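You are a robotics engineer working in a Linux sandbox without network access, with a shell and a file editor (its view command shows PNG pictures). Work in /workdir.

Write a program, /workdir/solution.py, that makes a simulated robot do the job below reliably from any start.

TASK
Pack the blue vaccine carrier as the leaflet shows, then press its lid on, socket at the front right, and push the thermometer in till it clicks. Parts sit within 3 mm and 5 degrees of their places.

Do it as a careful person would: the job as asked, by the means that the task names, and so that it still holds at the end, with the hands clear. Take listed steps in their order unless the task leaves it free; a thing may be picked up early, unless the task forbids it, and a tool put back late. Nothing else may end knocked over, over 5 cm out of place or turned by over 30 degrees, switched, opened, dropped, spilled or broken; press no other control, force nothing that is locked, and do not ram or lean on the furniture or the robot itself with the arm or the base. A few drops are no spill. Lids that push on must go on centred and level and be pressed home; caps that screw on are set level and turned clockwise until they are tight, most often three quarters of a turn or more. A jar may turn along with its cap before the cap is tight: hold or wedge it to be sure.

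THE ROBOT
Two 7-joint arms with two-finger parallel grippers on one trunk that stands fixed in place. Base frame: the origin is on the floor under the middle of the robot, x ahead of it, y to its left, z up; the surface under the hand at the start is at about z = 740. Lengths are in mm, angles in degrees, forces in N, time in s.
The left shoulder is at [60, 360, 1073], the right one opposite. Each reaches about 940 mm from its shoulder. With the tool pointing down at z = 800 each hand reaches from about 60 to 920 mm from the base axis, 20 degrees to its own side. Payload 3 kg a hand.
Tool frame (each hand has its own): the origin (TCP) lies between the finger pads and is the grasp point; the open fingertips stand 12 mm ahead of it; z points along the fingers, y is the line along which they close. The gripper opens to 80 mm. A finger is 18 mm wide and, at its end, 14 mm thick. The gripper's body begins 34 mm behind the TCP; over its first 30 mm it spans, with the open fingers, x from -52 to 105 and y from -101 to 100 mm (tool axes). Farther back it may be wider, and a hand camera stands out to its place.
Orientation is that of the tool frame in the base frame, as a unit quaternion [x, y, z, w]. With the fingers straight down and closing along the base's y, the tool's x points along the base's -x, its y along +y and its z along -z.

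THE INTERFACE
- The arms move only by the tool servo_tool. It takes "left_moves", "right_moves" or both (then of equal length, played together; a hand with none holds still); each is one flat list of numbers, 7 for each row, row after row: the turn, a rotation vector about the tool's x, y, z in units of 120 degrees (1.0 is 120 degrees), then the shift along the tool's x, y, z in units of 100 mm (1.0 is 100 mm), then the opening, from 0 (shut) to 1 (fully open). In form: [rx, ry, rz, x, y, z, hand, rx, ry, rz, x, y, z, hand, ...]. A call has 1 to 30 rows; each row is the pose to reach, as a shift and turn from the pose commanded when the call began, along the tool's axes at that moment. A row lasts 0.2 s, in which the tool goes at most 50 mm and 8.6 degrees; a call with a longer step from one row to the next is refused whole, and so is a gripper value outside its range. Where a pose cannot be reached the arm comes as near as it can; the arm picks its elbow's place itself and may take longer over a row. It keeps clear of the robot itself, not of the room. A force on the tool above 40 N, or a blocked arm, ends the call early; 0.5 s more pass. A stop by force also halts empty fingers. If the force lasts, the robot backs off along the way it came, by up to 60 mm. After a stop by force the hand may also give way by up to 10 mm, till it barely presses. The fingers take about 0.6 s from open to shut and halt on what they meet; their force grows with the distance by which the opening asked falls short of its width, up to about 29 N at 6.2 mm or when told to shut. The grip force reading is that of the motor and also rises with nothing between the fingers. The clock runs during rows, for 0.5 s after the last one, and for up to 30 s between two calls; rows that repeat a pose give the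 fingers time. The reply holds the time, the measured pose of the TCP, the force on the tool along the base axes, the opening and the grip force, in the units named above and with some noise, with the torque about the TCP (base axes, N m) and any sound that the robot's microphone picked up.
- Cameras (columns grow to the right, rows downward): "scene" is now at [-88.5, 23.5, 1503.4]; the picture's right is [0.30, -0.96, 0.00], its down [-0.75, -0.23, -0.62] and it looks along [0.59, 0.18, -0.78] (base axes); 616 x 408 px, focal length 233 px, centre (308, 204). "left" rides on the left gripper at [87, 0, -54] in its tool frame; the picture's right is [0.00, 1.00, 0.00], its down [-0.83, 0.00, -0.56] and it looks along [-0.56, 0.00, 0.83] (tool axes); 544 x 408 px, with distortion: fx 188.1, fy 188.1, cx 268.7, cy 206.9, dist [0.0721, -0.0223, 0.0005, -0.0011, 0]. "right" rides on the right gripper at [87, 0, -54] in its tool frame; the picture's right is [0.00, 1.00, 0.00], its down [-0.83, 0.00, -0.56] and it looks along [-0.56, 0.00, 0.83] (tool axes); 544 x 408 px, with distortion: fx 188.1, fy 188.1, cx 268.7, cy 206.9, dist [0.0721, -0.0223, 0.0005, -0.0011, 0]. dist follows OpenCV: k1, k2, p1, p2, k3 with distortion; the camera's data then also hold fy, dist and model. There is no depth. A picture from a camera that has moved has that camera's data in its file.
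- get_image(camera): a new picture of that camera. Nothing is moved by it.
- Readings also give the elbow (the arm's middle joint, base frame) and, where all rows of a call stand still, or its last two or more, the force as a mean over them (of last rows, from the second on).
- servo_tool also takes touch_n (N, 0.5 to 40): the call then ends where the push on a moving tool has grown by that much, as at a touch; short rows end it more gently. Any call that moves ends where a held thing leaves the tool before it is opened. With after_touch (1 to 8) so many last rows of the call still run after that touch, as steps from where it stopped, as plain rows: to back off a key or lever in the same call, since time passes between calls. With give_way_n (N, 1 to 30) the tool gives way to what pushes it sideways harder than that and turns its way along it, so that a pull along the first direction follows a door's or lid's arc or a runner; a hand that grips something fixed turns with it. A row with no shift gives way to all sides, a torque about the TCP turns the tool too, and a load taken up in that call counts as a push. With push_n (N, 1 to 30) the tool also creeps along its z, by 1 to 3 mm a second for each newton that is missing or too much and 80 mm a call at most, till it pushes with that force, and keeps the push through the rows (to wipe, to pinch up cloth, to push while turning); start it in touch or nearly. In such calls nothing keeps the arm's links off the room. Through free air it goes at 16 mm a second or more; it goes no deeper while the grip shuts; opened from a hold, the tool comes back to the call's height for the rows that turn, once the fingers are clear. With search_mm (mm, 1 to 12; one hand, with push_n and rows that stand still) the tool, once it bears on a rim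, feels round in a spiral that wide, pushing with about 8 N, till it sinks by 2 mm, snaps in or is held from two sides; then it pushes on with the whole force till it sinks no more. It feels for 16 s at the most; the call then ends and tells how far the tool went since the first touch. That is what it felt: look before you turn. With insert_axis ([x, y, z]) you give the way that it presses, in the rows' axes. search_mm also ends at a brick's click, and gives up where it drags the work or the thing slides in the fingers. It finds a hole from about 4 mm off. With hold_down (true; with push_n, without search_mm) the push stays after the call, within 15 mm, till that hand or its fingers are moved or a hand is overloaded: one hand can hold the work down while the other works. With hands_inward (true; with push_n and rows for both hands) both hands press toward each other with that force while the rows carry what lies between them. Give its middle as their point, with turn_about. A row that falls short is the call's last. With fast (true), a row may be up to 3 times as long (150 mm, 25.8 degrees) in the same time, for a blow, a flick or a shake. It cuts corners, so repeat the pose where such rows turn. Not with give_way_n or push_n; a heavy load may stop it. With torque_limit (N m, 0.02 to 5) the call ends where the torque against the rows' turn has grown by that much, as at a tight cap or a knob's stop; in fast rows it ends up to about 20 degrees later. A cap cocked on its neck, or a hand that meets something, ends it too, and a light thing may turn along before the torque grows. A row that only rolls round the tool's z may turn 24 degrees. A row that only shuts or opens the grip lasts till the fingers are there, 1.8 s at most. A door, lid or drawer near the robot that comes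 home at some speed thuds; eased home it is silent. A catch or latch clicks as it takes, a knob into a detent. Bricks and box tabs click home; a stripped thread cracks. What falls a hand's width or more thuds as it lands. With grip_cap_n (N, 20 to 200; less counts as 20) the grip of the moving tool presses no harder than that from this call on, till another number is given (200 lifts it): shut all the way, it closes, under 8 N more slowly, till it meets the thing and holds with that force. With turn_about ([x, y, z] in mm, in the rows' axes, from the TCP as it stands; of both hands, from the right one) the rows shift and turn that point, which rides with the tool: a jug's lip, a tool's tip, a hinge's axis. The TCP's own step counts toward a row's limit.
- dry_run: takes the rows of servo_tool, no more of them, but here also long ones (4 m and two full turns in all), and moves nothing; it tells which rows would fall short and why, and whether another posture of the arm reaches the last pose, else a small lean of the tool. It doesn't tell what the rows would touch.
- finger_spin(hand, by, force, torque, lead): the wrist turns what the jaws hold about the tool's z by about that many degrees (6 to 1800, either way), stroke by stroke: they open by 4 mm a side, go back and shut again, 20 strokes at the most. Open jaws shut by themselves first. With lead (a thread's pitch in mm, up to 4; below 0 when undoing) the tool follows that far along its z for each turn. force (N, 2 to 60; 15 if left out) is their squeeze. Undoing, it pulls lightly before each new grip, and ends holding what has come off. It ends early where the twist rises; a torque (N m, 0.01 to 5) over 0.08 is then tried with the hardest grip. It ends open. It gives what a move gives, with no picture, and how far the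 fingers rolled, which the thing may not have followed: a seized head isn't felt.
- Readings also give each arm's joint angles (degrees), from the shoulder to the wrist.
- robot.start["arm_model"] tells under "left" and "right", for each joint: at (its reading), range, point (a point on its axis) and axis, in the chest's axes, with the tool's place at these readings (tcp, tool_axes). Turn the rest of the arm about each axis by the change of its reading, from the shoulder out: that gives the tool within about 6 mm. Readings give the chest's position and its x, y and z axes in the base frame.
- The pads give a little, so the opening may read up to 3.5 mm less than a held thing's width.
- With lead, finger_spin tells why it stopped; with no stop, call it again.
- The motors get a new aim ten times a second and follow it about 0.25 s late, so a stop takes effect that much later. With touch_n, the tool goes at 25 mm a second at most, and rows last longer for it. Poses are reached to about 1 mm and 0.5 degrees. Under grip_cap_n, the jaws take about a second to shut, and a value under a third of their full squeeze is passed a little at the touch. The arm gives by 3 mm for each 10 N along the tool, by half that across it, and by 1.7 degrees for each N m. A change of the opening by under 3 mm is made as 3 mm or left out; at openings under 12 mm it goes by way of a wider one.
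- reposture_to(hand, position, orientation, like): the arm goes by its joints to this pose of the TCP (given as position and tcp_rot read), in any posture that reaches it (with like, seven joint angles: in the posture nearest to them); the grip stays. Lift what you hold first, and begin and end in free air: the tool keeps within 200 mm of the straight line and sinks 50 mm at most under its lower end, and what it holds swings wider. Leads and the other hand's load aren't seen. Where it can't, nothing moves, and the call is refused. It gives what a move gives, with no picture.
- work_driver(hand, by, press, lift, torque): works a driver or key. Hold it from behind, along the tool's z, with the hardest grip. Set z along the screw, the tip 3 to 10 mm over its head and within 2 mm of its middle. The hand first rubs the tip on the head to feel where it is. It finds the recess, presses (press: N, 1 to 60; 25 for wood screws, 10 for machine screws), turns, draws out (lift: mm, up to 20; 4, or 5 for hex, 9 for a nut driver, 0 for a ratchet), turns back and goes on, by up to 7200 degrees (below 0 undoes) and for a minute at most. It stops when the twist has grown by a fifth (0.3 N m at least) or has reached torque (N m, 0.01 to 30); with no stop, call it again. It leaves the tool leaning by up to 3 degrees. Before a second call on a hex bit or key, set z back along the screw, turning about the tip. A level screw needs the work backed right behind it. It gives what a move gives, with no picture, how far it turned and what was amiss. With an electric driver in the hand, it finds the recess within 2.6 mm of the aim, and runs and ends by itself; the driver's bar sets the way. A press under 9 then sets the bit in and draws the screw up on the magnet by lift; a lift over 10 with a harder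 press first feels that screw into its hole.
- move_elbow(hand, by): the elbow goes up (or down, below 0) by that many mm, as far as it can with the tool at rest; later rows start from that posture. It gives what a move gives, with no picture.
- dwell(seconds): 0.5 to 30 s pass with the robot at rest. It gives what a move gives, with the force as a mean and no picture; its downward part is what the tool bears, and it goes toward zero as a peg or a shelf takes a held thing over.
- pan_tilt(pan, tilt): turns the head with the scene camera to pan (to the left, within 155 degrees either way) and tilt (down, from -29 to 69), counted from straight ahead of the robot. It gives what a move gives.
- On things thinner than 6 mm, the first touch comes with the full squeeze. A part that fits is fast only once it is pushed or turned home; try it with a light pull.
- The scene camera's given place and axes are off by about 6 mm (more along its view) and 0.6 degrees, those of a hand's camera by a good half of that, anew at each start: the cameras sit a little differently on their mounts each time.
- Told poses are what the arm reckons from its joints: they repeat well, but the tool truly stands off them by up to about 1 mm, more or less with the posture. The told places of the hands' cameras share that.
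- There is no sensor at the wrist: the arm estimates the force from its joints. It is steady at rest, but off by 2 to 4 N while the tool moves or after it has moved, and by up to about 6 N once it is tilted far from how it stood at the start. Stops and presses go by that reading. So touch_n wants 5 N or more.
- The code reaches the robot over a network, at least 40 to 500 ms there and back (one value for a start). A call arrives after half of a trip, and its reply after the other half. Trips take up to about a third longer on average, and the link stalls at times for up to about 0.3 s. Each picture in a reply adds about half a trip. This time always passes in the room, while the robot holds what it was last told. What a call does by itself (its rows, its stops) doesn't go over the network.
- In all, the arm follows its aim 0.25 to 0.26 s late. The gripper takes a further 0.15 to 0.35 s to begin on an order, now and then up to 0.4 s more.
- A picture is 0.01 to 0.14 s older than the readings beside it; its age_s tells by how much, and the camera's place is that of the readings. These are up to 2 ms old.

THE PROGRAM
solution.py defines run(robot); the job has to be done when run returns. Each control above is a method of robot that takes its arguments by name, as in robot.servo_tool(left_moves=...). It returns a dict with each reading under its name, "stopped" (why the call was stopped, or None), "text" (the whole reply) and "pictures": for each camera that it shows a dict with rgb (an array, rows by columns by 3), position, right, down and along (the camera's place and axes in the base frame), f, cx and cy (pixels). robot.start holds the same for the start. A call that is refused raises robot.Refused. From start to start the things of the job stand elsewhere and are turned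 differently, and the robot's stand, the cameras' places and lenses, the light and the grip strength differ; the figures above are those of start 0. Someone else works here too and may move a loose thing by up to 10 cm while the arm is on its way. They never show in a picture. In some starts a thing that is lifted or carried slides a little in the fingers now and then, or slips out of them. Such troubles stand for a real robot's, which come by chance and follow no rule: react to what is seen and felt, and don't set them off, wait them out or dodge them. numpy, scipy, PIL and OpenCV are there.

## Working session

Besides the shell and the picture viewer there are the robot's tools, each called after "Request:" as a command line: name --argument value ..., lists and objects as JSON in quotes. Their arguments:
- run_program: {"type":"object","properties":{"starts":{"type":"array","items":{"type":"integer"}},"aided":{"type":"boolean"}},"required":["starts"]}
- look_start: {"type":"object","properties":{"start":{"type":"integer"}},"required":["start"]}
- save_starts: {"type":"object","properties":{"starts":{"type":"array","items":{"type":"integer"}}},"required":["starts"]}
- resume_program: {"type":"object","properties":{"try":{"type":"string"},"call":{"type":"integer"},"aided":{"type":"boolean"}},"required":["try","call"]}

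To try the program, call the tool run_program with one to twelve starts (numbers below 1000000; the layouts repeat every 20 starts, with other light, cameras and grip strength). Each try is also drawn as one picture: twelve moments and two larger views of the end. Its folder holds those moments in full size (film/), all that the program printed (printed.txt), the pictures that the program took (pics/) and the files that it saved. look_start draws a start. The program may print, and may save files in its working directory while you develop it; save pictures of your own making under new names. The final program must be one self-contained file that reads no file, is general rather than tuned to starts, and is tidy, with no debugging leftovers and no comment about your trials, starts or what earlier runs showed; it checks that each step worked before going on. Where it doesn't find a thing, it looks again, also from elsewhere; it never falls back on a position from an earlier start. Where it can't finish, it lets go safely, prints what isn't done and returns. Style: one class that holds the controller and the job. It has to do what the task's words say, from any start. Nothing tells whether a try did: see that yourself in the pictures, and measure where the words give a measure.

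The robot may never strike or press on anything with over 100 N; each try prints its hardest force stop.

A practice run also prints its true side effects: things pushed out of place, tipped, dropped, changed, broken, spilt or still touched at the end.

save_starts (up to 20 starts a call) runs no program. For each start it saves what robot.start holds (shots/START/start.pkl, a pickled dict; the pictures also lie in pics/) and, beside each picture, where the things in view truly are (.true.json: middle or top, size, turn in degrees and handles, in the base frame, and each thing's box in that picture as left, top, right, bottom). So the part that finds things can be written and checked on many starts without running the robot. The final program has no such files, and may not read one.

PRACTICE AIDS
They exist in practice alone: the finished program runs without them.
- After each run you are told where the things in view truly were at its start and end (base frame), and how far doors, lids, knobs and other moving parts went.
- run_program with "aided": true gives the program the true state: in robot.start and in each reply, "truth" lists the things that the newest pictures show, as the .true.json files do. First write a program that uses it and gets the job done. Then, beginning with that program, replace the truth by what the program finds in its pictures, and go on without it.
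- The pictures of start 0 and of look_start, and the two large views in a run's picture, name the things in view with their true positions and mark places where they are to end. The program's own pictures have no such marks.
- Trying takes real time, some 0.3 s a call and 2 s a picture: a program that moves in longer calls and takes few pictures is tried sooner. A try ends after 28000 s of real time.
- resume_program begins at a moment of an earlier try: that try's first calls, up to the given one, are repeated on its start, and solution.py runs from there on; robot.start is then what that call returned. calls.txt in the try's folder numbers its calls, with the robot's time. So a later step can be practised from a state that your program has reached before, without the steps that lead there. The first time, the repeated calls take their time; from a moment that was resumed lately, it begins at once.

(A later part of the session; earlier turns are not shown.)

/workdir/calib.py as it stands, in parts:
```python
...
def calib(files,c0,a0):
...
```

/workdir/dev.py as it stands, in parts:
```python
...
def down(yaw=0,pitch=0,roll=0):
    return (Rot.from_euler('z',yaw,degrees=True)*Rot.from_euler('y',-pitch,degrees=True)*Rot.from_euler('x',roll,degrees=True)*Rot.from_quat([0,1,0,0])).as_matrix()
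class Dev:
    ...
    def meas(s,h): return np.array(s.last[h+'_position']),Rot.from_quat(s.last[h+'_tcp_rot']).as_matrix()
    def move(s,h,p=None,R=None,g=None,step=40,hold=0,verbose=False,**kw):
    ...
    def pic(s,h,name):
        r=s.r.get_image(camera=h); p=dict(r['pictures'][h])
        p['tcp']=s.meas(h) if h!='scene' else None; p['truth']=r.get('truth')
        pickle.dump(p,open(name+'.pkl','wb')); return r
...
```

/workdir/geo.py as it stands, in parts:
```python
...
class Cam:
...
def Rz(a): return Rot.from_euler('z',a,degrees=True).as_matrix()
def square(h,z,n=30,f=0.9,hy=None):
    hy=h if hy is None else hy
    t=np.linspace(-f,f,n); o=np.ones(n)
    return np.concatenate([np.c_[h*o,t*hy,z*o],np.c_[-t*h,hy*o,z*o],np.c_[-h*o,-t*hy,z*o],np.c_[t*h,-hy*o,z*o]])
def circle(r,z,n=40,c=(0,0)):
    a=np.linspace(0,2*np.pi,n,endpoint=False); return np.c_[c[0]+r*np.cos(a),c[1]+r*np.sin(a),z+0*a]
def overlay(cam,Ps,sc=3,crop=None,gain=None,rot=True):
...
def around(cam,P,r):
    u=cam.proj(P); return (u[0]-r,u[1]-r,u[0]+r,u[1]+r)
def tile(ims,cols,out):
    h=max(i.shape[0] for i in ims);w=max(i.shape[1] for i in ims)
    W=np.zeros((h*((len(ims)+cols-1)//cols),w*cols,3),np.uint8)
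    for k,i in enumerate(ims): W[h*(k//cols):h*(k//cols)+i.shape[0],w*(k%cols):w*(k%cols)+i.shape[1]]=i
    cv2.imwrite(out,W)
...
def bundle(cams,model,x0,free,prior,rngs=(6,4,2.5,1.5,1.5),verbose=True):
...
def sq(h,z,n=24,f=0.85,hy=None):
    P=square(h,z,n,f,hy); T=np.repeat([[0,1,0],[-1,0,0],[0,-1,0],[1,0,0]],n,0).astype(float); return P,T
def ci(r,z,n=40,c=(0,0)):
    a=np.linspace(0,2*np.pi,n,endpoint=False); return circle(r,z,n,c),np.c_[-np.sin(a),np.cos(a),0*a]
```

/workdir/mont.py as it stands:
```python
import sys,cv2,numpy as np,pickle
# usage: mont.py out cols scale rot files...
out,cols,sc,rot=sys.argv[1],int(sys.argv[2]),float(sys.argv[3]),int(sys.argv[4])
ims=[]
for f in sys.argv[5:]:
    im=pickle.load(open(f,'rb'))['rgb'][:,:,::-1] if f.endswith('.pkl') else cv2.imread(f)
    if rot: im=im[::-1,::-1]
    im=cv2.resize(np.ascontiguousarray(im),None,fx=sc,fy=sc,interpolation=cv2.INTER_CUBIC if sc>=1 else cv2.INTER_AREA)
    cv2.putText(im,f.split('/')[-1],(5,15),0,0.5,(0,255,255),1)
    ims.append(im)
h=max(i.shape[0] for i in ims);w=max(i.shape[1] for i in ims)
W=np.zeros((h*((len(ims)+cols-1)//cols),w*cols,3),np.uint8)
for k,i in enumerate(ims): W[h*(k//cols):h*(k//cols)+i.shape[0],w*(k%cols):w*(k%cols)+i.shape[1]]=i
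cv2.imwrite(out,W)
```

View /workdir/pics/m.png

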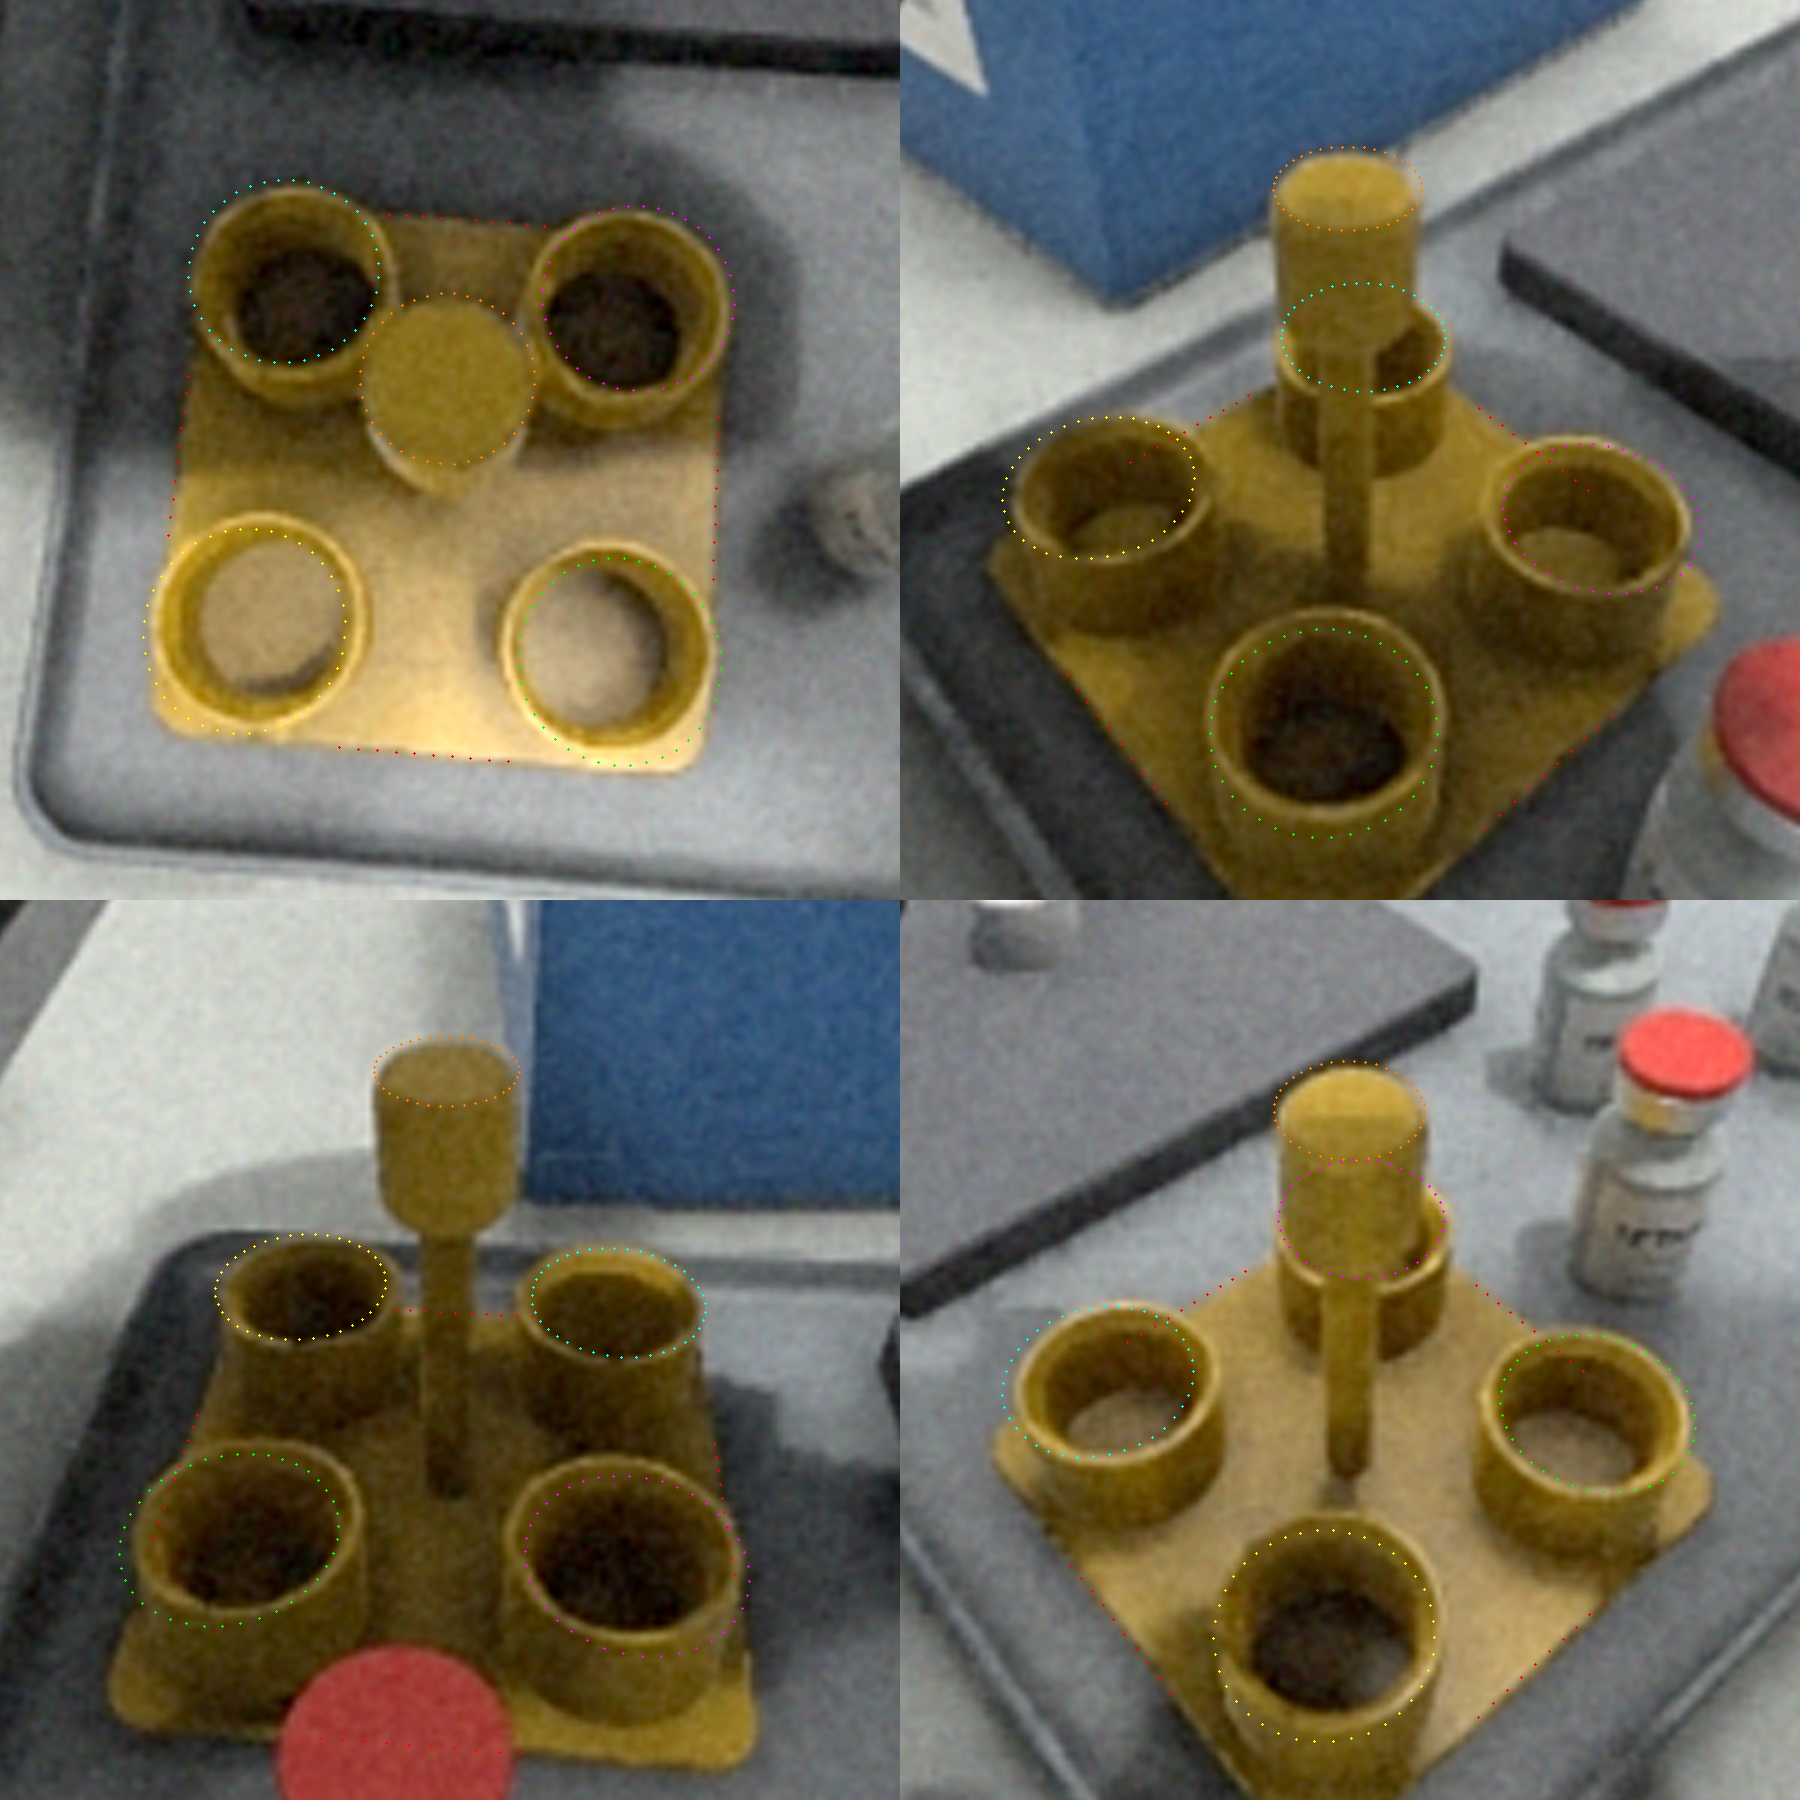

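```bash
cd /workdir; cat > t3.py <<'E'
from geo import *
C=pickle.load(open('cal.pkl','rb')); cr=np.array(list(C['R6'].values())); cl=np.array(list(C['L6'].values()))
def frame(x,out):
    R=Rz(x['a']); c=np.array([x['x'],x['y'],0])
    return lambda nm,P,T,ch,pol,vis=None: out.append((nm,P@R.T+c,T@R.T,ch,pol,vis))
cams=[Cam(f'runs/004_start6/rack{i}.pkl',cr) for i in range(4)]
def model(x,cam):
    out=[]; add=frame(x,out)
    add('base',*sq(x['hb'],x['zb'],n=10,f=.3),'yellow',0)
    for sx in(-1,1):
        for sy in (-1,1):
            add('cupo',*ci(x['ro'],x['zc'],c=(sx*x['p'],sy*x['p'])),'gray',1)
            add('cupi',*ci(x['ri'],x['zc'],c=(sx*x['p'],sy*x['p'])),'gray',-1)
    add('knob',*ci(x['rk'],x['zk']),'gray',0)
    return out
x=dict(C['R6']); x.update(x=378,y=-113,a=-4,zb=747,hb=46,ro=16.2,ri=14.5,zc=768,p=26,rk=8.3,zk=825.5)
x=bundle(cams,model,x,'x y a zb hb ro ri zc p rk zk'.split(),{},rngs=(2,1.5,1.5,1))
ims=[overlay(c,[m[1] for m in model(x,c)],sc=4,crop=around(c,[378,-113,780],75)) for c in cams[1:3]]
# foam
cams=[Cam(f'runs/004_start6/foam{i}.pkl',cr) for i in range(3)]
def model(x,cam):
    out=[]; add=frame(x,out)
    add('top',*sq(x['h'],x['z']),'gray',0)
    add('knob',*ci(x['rk'],x['zk']),'gray',0)
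    return out
x=dict(C['R6']); x.update(x=532,y=-160,a=-4,z=756,h=78.5,rk=10,zk=776)
x=bundle(cams,model,x,'x y a z h rk zk'.split(),{},rngs=(3,2,1.5,1.5))
ims+=[overlay(c,[m[1] for m in model(x,c)],sc=2,crop=around(c,[532,-160,760],150)) for c in cams[1:2]]
# vial
cams=[Cam(f'runs/004_start6/th{i}.pkl',cr) for i in (0,1,3)]
def model(x,cam):
    out=[]; add=frame(x,out)
    add('cap',*ci(x['r'],x['z']),'red',0)
    return out
x=dict(C['R6']); x.update(x=496,y=-308,a=0,z=797,r=10.5)
x=bundle(cams,model,x,'x y z r'.split(),{},rngs=(5,3,2,1.5,1.5))
o=(x['x'],x['y'])
ims+=[overlay(c,[circle(10.5,797,20,o),circle(10,790,20,o),circle(12,778,20,o),circle(12,745,20,o)],sc=4,crop=around(c,[496,-308,775],75)) for c in cams[1:2]]
# lid
cams=[Cam(f'runs/003_start6/lid{i}.pkl',cl) for i in range(3)]
def model(x,cam):
    out=[]; add=frame(x,out)
    add('top',*sq(x['h'],x['z']),'blue',0)
    add('bar',*sq(x['hx'],x['zb'],hy=x['hy'],n=10),'r',0)
    add('so',*ci(x['ro'],x['zs'],c=(x['sx'],x['sy'])),'gray',0)
    add('si',*ci(x['ri'],x['zs'],c=(x['sx'],x['sy'])),'gray',0)
    return out
x=dict(C['L6']); x.update(x=505,y=426,a=-5,z=780,h=105,hx=7,hy=50,zb=808,ro=10,ri=7,zs=795,sx=-60,sy=-60)
x=bundle(cams,model,x,'x y a z h hx hy ro ri zs sx sy'.split(),{},rngs=(5,3,2,1.5,1.5))
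ims+=[overlay(c,[m[1] for m in model(x,c)],sc=2,crop=around(c,[505,426,780],150)) for c in cams[2:3]]
# pack
cams=[Cam(f'runs/003_start6/{n}.pkl',cl) for n in ('pack0','pack1','lid0')]
def model(x,cam):
    out=[]; add=frame(x,out)
    add('top',*sq(x['hx'],x['z'],hy=x['hy'],n=16,f=.7),'gray',0)
    add('cap',*ci(x['r'],x['zc']),'r',0)
    return out
x=dict(C['L6']); x.update(x=330,y=340,a=-5,z=814,hx=13,hy=48,r=10,zc=830)
x=bundle(cams,model,x,'x y a z hx hy r'.split(),{},rngs=(4,3,2,1.5,1.5))
ims+=[overlay(c,[m[1] for m in model(x,c)]+[square(13.5,744,8,1,49)@Rz(-5).T+[330,340,0]],sc=4,crop=around(c,[330,340,800],75)) for c in cams[1:2]]
tile(ims,3,'pics/m.png')
E
python3 t3.py
```

```text
{'x': 377.83, 'y': -113.09, 'a': -3.87, 'zb': 747.07, 'hb': 46.76, 'ro': 16.25, 'ri': 14.05, 'zc': 768.79, 'p': 26.1, 'rk': 8.29, 'zk': 825.74}
   base 138 med|r| 0.35
   cupo 513 med|r| 0.28
   cupi 580 med|r| 0.25
   knob 132 med|r| 0.35
{'x': 531.72, 'y': -160.4, 'a': -4.04, 'z': 757.51, 'h': 78.1, 'rk': 11.96, 'zk': 775.54}
   top 272 med|r| 0.45
   knob 111 med|r| 0.27
{'x': 495.93, 'y': -307.87, 'z': 796.78, 'r': 11.08}
   cap 86 med|r| 0.53
{'x': 505.31, 'y': 425.91, 'a': -4.8, 'z': 775.97, 'h': 105.09, 'hx': 8.11, 'hy': 48.92, 'ro': 8.85, 'ri': 8.86, 'zs': 799.0, 'sx': -60.3, 'sy': -57.29}
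   top 262 med|r| 0.28
   bar 120 med|r| 0.30
   so 116 med|r| 0.59
   si 115 med|r| 0.58
{'x': 330.69, 'y': 339.49, 'a': -4.47, 'z': 809.74, 'hx': 13.49, 'hy': 49.02, 'r': 9.92}
   top 163 med|r| 0.31
   cap 109 med|r| 0.47
```

View /workdir/pics/m.png

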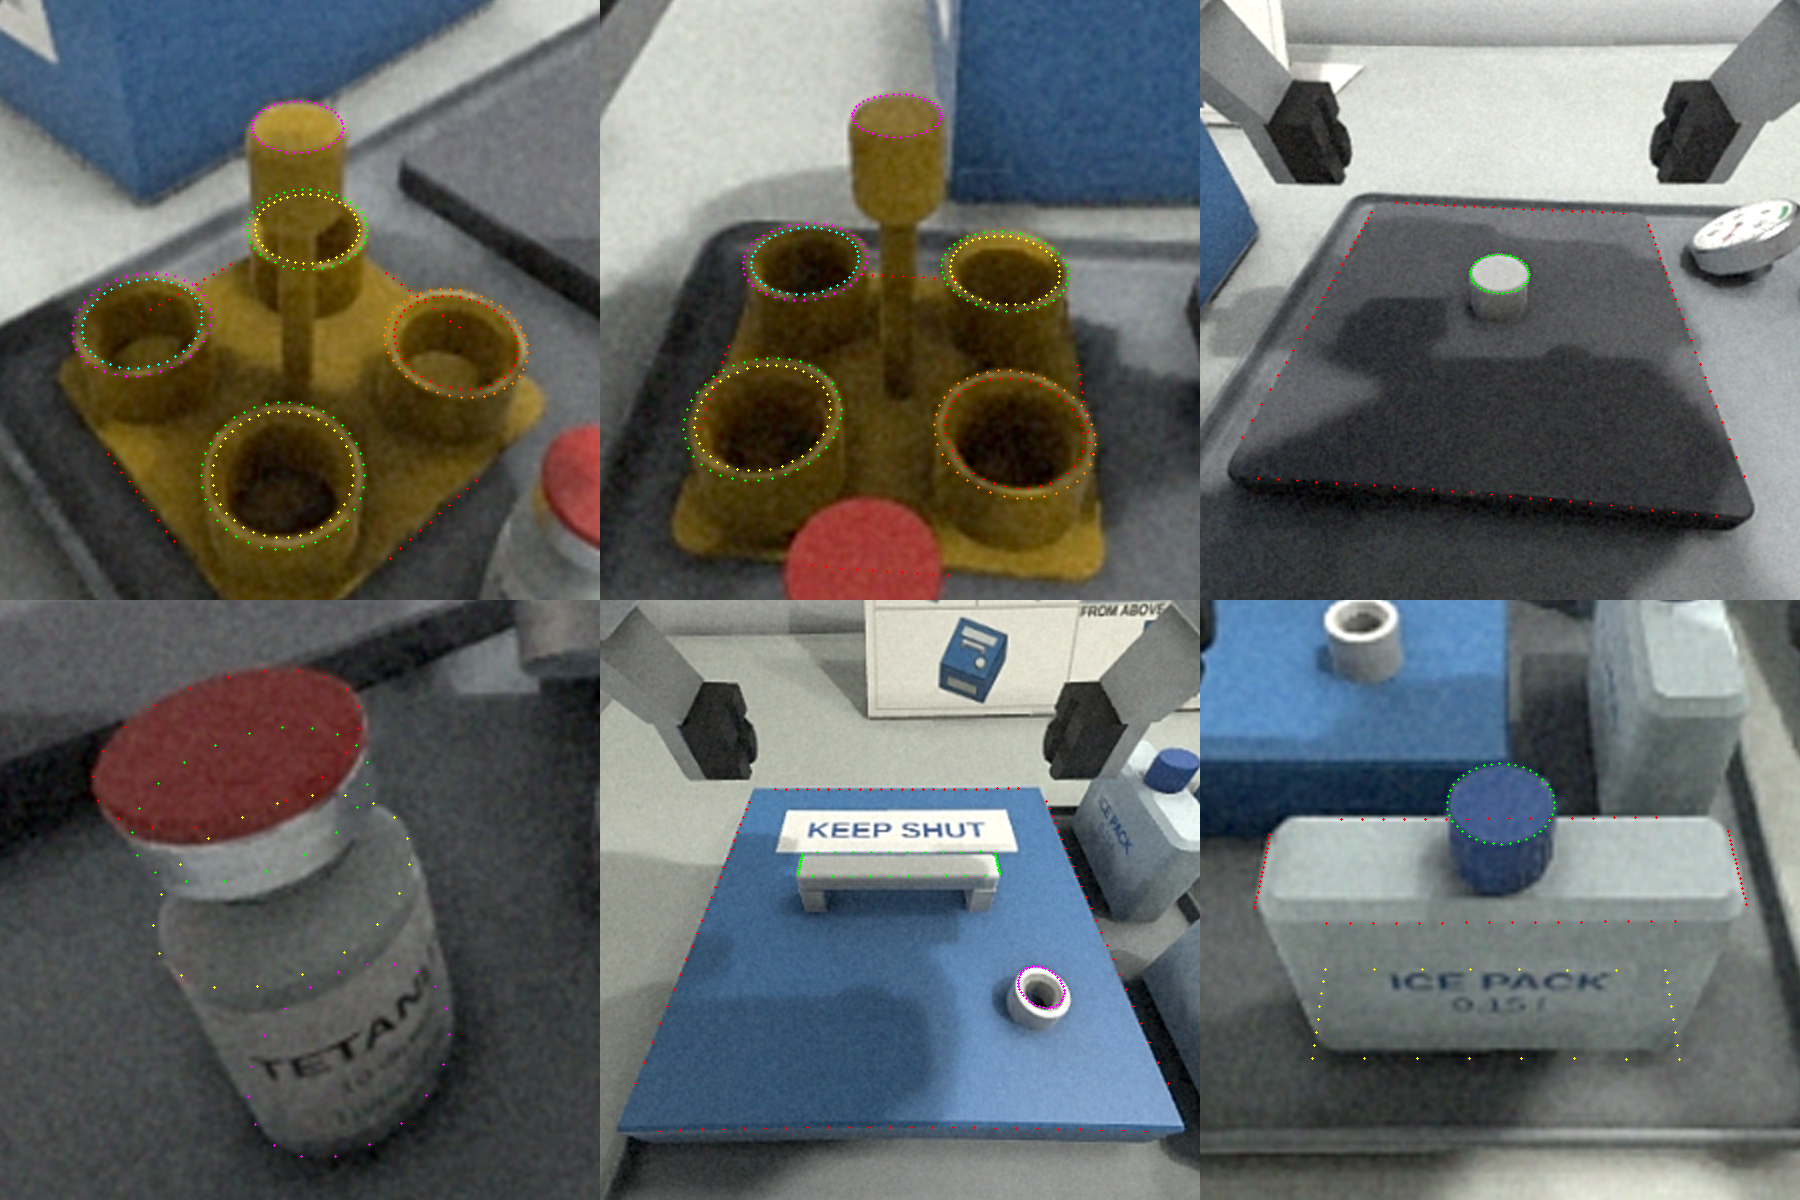

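```bash
cd /workdir
cat > solution.py <<'E'
import sys; sys.path.insert(0,'/workdir')
from dev import *
def dry(d,h,p,R):
    p0,R0=d.cmd[h]
    rv=Rot.from_matrix(R0.T@R).as_rotvec(degrees=True); s=R0.T@(np.array(p)-p0)
    r=d.r.dry_run(**{h+'_moves':[float(v) for v in list(rv/120)+list(s/100)+[1]]})
    print('DRY',p,{k:v for k,v in r.items() if k not in('truth',)})
def J(d,h): print('   joints',d.last[h+'_joint angles'],'elbow',d.last[h+'_elbow'])
def run(robot):
    d=Dev(robot)
    print([k for k in d.start_keys] if 0 else '')
    d.move('left',[450,400,960],down(0))
    print(d.last.keys())
    dry(d,'left',[450,400,900],down(0)); dry(d,'left',[267,414,860],down(-5)); dry(d,'left',[267,414,860],down(-170)); dry(d,'left',[950,414,860],down(0)); dry(d,'left',[450,400,960],down(170))
    rng=np.random.default_rng(0)
    for k in range(5):
        t=np.array([480,200,980])+rng.uniform(-60,60,3); R=down(rng.uniform(-90,90))
        d.move('left',t,R)
        for i in range(3):
            pm,Rm=d.meas('left'); pc,Rc=d.cmd['left']
            import io,contextlib
            with contextlib.redirect_stdout(io.StringIO()): d.move('left',pc+(t-pm),R@Rm.T@Rc)
            pm,Rm=d.meas('left'); print('   corr',(pm-t).round(1),Rot.from_matrix(Rm@R.T).as_rotvec(degrees=True).round(2))
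        d.last=robot.dwell(seconds=1); pm,Rm=d.meas('left'); print('   dwell',(pm-t).round(1),Rot.from_matrix(Rm@R.T).as_rotvec(degrees=True).round(2))
    for yaw in (-5,-185):
        d.move('left',[450,400,960],down(yaw/2)); d.move('left',[450,400,960],down(yaw)); J(d,'left')
        for x in (360,330,300,280,267,240):
            d.move('left',[x,414,900],down(yaw)); J(d,'left')
        d.move('left',[267,414,850],down(yaw)); J(d,'left')
        d.pic('scene',f'near{yaw}')
        d.move('left',[267,414,960],down(yaw)); J(d,'left')
        d.move('left',[463,168,960],down(yaw)); J(d,'left')
E
```

```text
(no output)
```

Request:
run_program --starts '[19]' --aided true

```text
start 19: the program ran to its end; ended at 70 s after 55 calls; force stops 0; side effects: none; picture: runs/005_start19/film.png
truly, at the start (base frame, mm): insulated carrier middle [463.0, 168.0, 808.0], turned -98.0 degrees; ice pack middle [279.0, 553.0, 787.0], turned -95.0 degrees; ice pack middle [267.0, 414.0, 787.0], turned -95.0 degrees; ice pack middle [357.0, 358.0, 787.0], turned -5.0 degrees; ice pack middle [485.0, 348.0, 787.0], turned -5.0 degrees; vial rack middle [313.0, -55.0, 785.0], turned -90.0 degrees; vaccine vial middle [438.0, -238.0, 771.0], turned 13.0 degrees; vaccine vial middle [338.0, -179.0, 771.0], turned -83.0 degrees; vaccine vial middle [380.0, -249.0, 771.0], turned -109.0 degrees; vaccine vial middle [330.0, -245.0, 771.0], turned -147.0 degrees; foam pad middle [470.0, -90.0, 760.0], turned -90.0 degrees; carrier lid middle [442.0, 501.0, 776.0], turned -95.0 degrees; dial thermometer middle [493.0, -245.0, 760.0], turned -90.0 degrees; vial tray middle [408.0, -140.0, 750.0], turned -90.0 degrees; vaccine carrier leaflet middle [806.0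, 75.0, 873.0], turned -73.0 degrees; ice pack tray middle [394.0, 468.0, 746.0], turned -95.0 degrees
truly, at the end (base frame, mm): insulated carrier middle [463.0, 168.0, 808.0], turned -98.0 degrees; ice pack middle [267.0, 414.0, 787.0], turned -95.0 degrees; ice pack middle [357.0, 358.0, 787.0], turned -5.0 degrees; ice pack middle [485.0, 348.0, 787.0], turned -5.0 degrees; vial rack middle [313.0, -55.0, 785.0], turned -90.0 degrees; vaccine vial middle [438.0, -238.0, 771.0], turned 13.0 degrees; vaccine vial middle [338.0, -179.0, 771.0], turned -83.0 degrees; vaccine vial middle [380.0, -249.0, 771.0], turned -109.0 degrees; vaccine vial middle [330.0, -245.0, 771.0], turned -147.0 degrees; foam pad middle [470.0, -90.0, 760.0], turned -90.0 degrees; carrier lid middle [442.0, 501.0, 776.0], turned -95.0 degrees; dial thermometer middle [493.0, -245.0, 760.0], turned -90.0 degrees; vial tray middle [408.0, -140.0, 750.0], turned -90.0 degrees; ice pack tray middle [394.0, 468.0, 746.0], turned -95.0 degrees; vaccine carrier leaflet middle [806.0, 75.0, 873.0], turned -73.0 degrees
.2, 0.0, 2.0] w 80.0 stop None pics [] t 48.5
   joints [34.3, -49.7, -63.2, 173.8, -59.1, 52.7, 22.5] elbow [-77.9, 543.0, 1306.0]
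left to [463. 168. 960.] err [ 0.   1.9 -0.4] [-0.23 -0.1   0.07] F [0.2, 0.3, -0.1] w 80.0 stop None pics [] t 51.5
   joints [90.8, -18.4, -66.5, 144.9, -24.0, 45.1, 38.0] elbow [137.0, 427.9, 1382.9]
left to [450. 400. 960.] err [-0.1  0.3 -0.4] [-0.24  0.09  0.07] F [1.1, 1.4, 0.9] w 80.0 stop None pics [] t 55.1
left to [450. 400. 960.] err [ 0.   0.  -0.4] [-0.33  0.24 -0.27] F [0.9, -0.6, 1.1] w 80.0 stop None pics [] t 58.2
   joints [72.1, -68.5, -75.3, 149.0, -66.2, 78.9, -143.7] elbow [48.0, 657.0, 1208.1]
left to [360. 414. 900.] err [-0.3 -0.5 -0.2] [-0.34  0.13 -0.04] F [0.2, -1.0, 1.5] w 80.0 stop None pics [] t 60.0
   joints [47.7, -52.8, -72.9, 167.3, -64.2, 57.4, -151.9] elbow [-41.1, 588.2, 1282.9]
left to [330. 414. 900.] err [0.2 0.  0.2] [-0.23  0.01 -0.04] F [0.8, -0.3, 0.9] w 80.0 stop None pics [] t 61.2
   joints [35.4, -49.9, -64.1, 173.2, -59.1, 53.1, -157.5] elbow [-75.0, 547.2, 1304.1]
left to [300. 414. 900.] err [28.8  0.1  0.1] [-0.22  0.12 -0.04] F [0.6, -0.7, 0.7] w 80.0 stop None pics [] t 62.0
   joints [35.1, -50.0, -64.1, 173.3, -59.2, 53.2, -157.6] elbow [-76.0, 547.1, 1304.1]
left to [280. 414. 900.] err [48.9  0.1  0.1] [-0.22  0.12 -0.04] F [0.6, -0.9, 0.4] w 80.0 stop None pics [] t 62.9
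   joints [35.2, -50.0, -64.1, 173.3, -59.2, 53.2, -157.6] elbow [-76.0, 547.1, 1304.1]
left to [267. 414. 900.] err [61.9  0.1  0.1] [-0.22  0.12 -0.04] F [0.8, -0.9, 0.9] w 80.0 stop None pics [] t 63.8
   joints [35.2, -50.0, -64.1, 173.3, -59.2, 53.2, -157.6] elbow [-76.0, 547.1, 1304.1]
left to [240. 414. 900.] err [88.9  0.1  0.1] [-0.22  0.12 -0.04] F [0.6, -0.7, 0.5] w 80.0 stop None pics [] t 64.6
   joints [35.2, -50.0, -64.1, 173.3, -59.2, 53.2, -157.6] elbow [-76.0, 547.1, 1304.1]
left to [267. 414. 850.] err [61.9  0.1 50.1] [-0.22  0.12 -0.04] F [0.7, -0.4, 0.5] w 80.0 stop None pics [] t 65.4
   joints [35.2, -50.0, -64.1, 173.3, -59.2, 53.2, -157.6] elbow [-76.0, 547.1, 1304.1]
left to [267. 414. 960.] err [ 60.3  -0.1 -58.2] [-0.23  0.01 -0.04] F [0.2, 0.3, -0.7] w 80.0 stop None pics [] t 66.5
   joints [34.5, -50.7, -63.5, 173.6, -59.0, 53.8, -157.8] elbow [-80.1, 546.0, 1301.9]
left to [463. 168. 960.] err [-0.6  2.1 -1.7] [-0.22  0.12 -0.04] F [0.1, -0.6, 0.0] w 80.0 stop None pics [] t 69.5
   joints [91.5, -18.6, -67.2, 145.0, -24.3, 45.1, -142.0] elbow [138.1, 428.9, 1383.1]
```

```bash
cd /workdir; cat runs/005_start19/printed.txt | cut -c1-420 | sed 's/stop None pics \[\]//'
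```

```text
left to [450. 400. 960.] err [-0.5  0.2 -0.3] [-0.11 -0.11  0.  ] F [1.2, -1.3, 0.8] w 80.0  t 1.8
dict_keys(['stopped', 'text', 'clock', 'left_position', 'left_tcp_rot', 'left_force', 'left_moment', 'left_gripper_width', 'left_gripper_force', 'left_joint angles', 'left_elbow', 'right_position', 'right_tcp_rot', 'right_force', 'right_moment', 'right_gripper_width', 'right_gripper_force', 'right_joint angles', 'right_elbow', "left joints allow a turn about the tool's z of", 'chest position', 'chest axes', 'head pan
DRY [450, 400, 900] {'stopped': None, 'text': 'every row is in reach', 'every row is in reach': '', 'pictures': {}}
DRY [267, 414, 860] {'stopped': None, 'text': 'left hand would fall short: row 1 (row 1: joint 2, 4 at its end (1 is at the shoulder); short by 53.0 mm and 1.0 degrees; another posture of the arm reaches the last pose)', 'left hand would fall short': 'row 1 (row 1: joint 2, 4 at its end (1 is at the shoulder); short by 53.0 mm and 1.0 degrees; another posture of the arm reaches the last pose)', 'pictures': {}}
DRY [267, 414, 860] {'stopped': None, 'text': 'left hand would fall short: row 1 (row 1: joint 2, 4 at its end (1 is at the shoulder); short by 51.0 mm and 40.0 degrees; another posture of the arm reaches the last pose)', 'left hand would fall short': 'row 1 (row 1: joint 2, 4 at its end (1 is at the shoulder); short by 51.0 mm and 40.0 degrees; another posture of the arm reaches the last pose)', 'pictures': {}}
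DRY [950, 414, 860] {'stopped': None, 'text': 'left hand would fall short: row 1 (row 1: the arm is stretched; short by 86.0 mm and 0.0 degrees; no clear posture reaches the last pose from here)', 'left hand would fall short': 'row 1 (row 1: the arm is stretched; short by 86.0 mm and 0.0 degrees; no clear posture reaches the last pose from here)', 'pictures': {}}
DRY [450, 400, 960] {'stopped': None, 'text': 'every row is in reach', 'every row is in reach': '', 'pictures': {}}
left to [496.4 172.4 924.9] err [ 0.3 -0.7 -0.4] [ 0.16  0.17 -0.06] F [0.2, 1.2, -0.4] w 80.0  t 5.4
   corr [-0.2  0.9  0.6] [-0.07 -0.25  0.1 ]
   corr [ 0.2 -0.3 -0.5] [-0.07 -0.25  0.1 ]
   corr [-0.4  0.7 -0.3] [-0.25  0.24  0.1 ]
   dwell [-0.5  0.7 -0.3] [-0.25  0.24  0.1 ]
left to [517.6 249.5 992.8] err [ 0.5 -0.   0. ] [0.   0.   0.38] F [0.7, 0.1, -0.5] w 80.0  t 13.6
   corr [-1.   0.7  0.1] [ 0.04 -0.11 -0.2 ]
   corr [ 0.5 -0.1 -0.2] [ 0.   0.  -0.2]
   corr [-0.4 -0.3  0. ] [ 0.04 -0.11 -0.2 ]
   dwell [-0.4 -0.3  0. ] [ 0.04 -0.11 -0.2 ]
left to [ 485.2  252.2 1017.9] err [ 0.3 -0.1  0.1] [-0.16 -0.16 -0.17] F [0.7, -0.9, 1.0] w 80.0  t 21.9
   corr [-0.2 -0.  -0.2] [ 0.32  0.16 -0.01]
   corr [-0.3  0.3 -0. ] [-0.24 -0.08 -0.01]
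   corr [-0.2  0.3 -0. ] [-0.08 -0.08 -0.01]
   dwell [-0.2  0.3 -0. ] [-0.08 -0.08 -0.01]
left to [ 522.9  144.  1007.6] err [ 0.   0.5 -0.4] [0.27 0.24 0.07] F [0.4, 0.4, 0.9] w 80.0  t 27.6
   corr [ 0.5 -0.5  0.8] [-0.38 -0.44 -0.03]
   corr [-1.   0.2 -0.3] [ 0.11  0.2  -0.03]
   corr [ 0.4 -0.1 -0.3] [ 0.01  0.26 -0.03]
   dwell [ 0.4  0.2 -0.1] [ 0.11  0.2  -0.03]
left to [523.6 205.  956. ] err [-0.1  0.1  0.1] [-0.21  0.14  0.36] F [1.9, -0.1, 2.4] w 80.0  t 33.6
   corr [-0.3  0.   0.2] [ 0.07 -0.36 -0.33]
   corr [ 0.3 -0.1 -0.4] [0.27 0.31 0.14]
   corr [0.1 0.3 0.5] [-0.21  0.14  0.14]
   dwell [0.1 0.2 0.4] [-0.21  0.14  0.14]
left to [450. 400. 960.] err [ 0.  -0.2 -0.2] [-0.   -0.23 -0.14] F [1.2, -0.4, 0.1] w 80.0  t 39.7
left to [450. 400. 960.] err [-0.2  0.2 -0.2] [ 0.11 -0.12  0.07] F [1.0, -0.1, 0.7] w 80.0  t 40.5
   joints [10.1, -17.6, -16.8, 155.3, -7.7, 41.7, -5.1] elbow [44.0, 387.0, 1398.0]
left to [360. 414. 900.] err [-0.8 -0.6 -0.2] [ 0.1  -0.35  0.07] F [0.6, 0.4, 1.4] w 80.0  t 41.8
   joints [3.7, -24.3, -18.1, 172.8, -14.5, 30.9, -5.4] elbow [2.9, 389.0, 1392.9]
left to [330. 414. 900.] err [-0.4 -0.2  0.5] [ 0.11 -0.12  0.07] F [1.2, -0.2, 0.7] w 80.0  t 43.2
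   joints [32.7, -46.8, -60.7, 173.8, -56.3, 49.9, 20.9] elbow [-72.0, 530.1, 1319.0]
left to [300. 414. 900.] err [28.2  0.3  0.1] [ 0.11 -0.12  0.07] F [1.2, -0.1, 2.1] w 80.0  t 44.1
   joints [33.3, -48.1, -61.9, 173.8, -57.7, 51.2, 21.6] elbow [-75.1, 536.0, 1313.1]
left to [280. 414. 900.] err [48.3  0.1  0.1] [ 0.11 -0.12  0.07] F [1.1, -0.4, 1.8] w 80.0  t 44.9
   joints [33.3, -48.1, -61.9, 173.8, -57.6, 51.2, 21.6] elbow [-75.1, 536.0, 1313.1]
left to [267. 414. 900.] err [61.3  0.1  0.1] [ 0.11 -0.12  0.07] F [1.1, -0.1, 1.9] w 80.0  t 45.8
   joints [33.3, -48.1, -61.9, 173.8, -57.6, 51.2, 21.6] elbow [-75.1, 536.0, 1313.1]
left to [240. 414. 900.] err [87.5 -0.4  0. ] [ 0.22 -0.12  0.07] F [1.2, 0.1, 2.4] w 80.0  t 46.6
   joints [34.3, -49.7, -63.2, 173.8, -59.1, 52.7, 22.5] elbow [-77.9, 543.0, 1306.0]
left to [267. 414. 850.] err [60.6 -0.4 50. ] [ 0.22 -0.12  0.07] F [1.0, 0.3, 2.1] w 80.0  t 47.5
   joints [34.3, -49.7, -63.2, 173.8, -59.1, 52.7, 22.5] elbow [-77.9, 543.0, 1306.0]
left to [267. 414. 960.] err [ 60.6  -0.4 -60. ] [ 0.11 -0.12  0.07] F [1.2, 0.0, 2.0] w 80.0  t 48.5
   joints [34.3, -49.7, -63.2, 173.8, -59.1, 52.7, 22.5] elbow [-77.9, 543.0, 1306.0]
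left to [463. 168. 960.] err [ 0.   1.9 -0.4] [-0.23 -0.1   0.07] F [0.2, 0.3, -0.1] w 80.0  t 51.5
   joints [90.8, -18.4, -66.5, 144.9, -24.0, 45.1, 38.0] elbow [137.0, 427.9, 1382.9]
left to [450. 400. 960.] err [-0.1  0.3 -0.4] [-0.24  0.09  0.07] F [1.1, 1.4, 0.9] w 80.0  t 55.1
left to [450. 400. 960.] err [ 0.   0.  -0.4] [-0.33  0.24 -0.27] F [0.9, -0.6, 1.1] w 80.0  t 58.2
   joints [72.1, -68.5, -75.3, 149.0, -66.2, 78.9, -143.7] elbow [48.0, 657.0, 1208.1]
left to [360. 414. 900.] err [-0.3 -0.5 -0.2] [-0.34  0.13 -0.04] F [0.2, -1.0, 1.5] w 80.0  t 60.0
   joints [47.7, -52.8, -72.9, 167.3, -64.2, 57.4, -151.9] elbow [-41.1, 588.2, 1282.9]
left to [330. 414. 900.] err [0.2 0.  0.2] [-0.23  0.01 -0.04] F [0.8, -0.3, 0.9] w 80.0  t 61.2
   joints [35.4, -49.9, -64.1, 173.2, -59.1, 53.1, -157.5] elbow [-75.0, 547.2, 1304.1]
left to [300. 414. 900.] err [28.8  0.1  0.1] [-0.22  0.12 -0.04] F [0.6, -0.7, 0.7] w 80.0  t 62.0
   joints [35.1, -50.0, -64.1, 173.3, -59.2, 53.2, -157.6] elbow [-76.0, 547.1, 1304.1]
left to [280. 414. 900.] err [48.9  0.1  0.1] [-0.22  0.12 -0.04] F [0.6, -0.9, 0.4] w 80.0  t 62.9
   joints [35.2, -50.0, -64.1, 173.3, -59.2, 53.2, -157.6] elbow [-76.0, 547.1, 1304.1]
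left to [267. 414. 900.] err [61.9  0.1  0.1] [-0.22  0.12 -0.04] F [0.8, -0.9, 0.9] w 80.0  t 63.8
   joints [35.2, -50.0, -64.1, 173.3, -59.2, 53.2, -157.6] elbow [-76.0, 547.1, 1304.1]
left to [240. 414. 900.] err [88.9  0.1  0.1] [-0.22  0.12 -0.04] F [0.6, -0.7, 0.5] w 80.0  t 64.6
   joints [35.2, -50.0, -64.1, 173.3, -59.2, 53.2, -157.6] elbow [-76.0, 547.1, 1304.1]
left to [267. 414. 850.] err [61.9  0.1 50.1] [-0.22  0.12 -0.04] F [0.7, -0.4, 0.5] w 80.0  t 65.4
   joints [35.2, -50.0, -64.1, 173.3, -59.2, 53.2, -157.6] elbow [-76.0, 547.1, 1304.1]
left to [267. 414. 960.] err [ 60.3  -0.1 -58.2] [-0.23  0.01 -0.04] F [0.2, 0.3, -0.7] w 80.0  t 66.5
   joints [34.5, -50.7, -63.5, 173.6, -59.0, 53.8, -157.8] elbow [-80.1, 546.0, 1301.9]
left to [463. 168. 960.] err [-0.6  2.1 -1.7] [-0.22  0.12 -0.04] F [0.1, -0.6, 0.0] w 80.0  t 69.5
   joints [91.5, -18.6, -67.2, 145.0, -24.3, 45.1, -142.0] elbow [138.1, 428.9, 1383.1]
```

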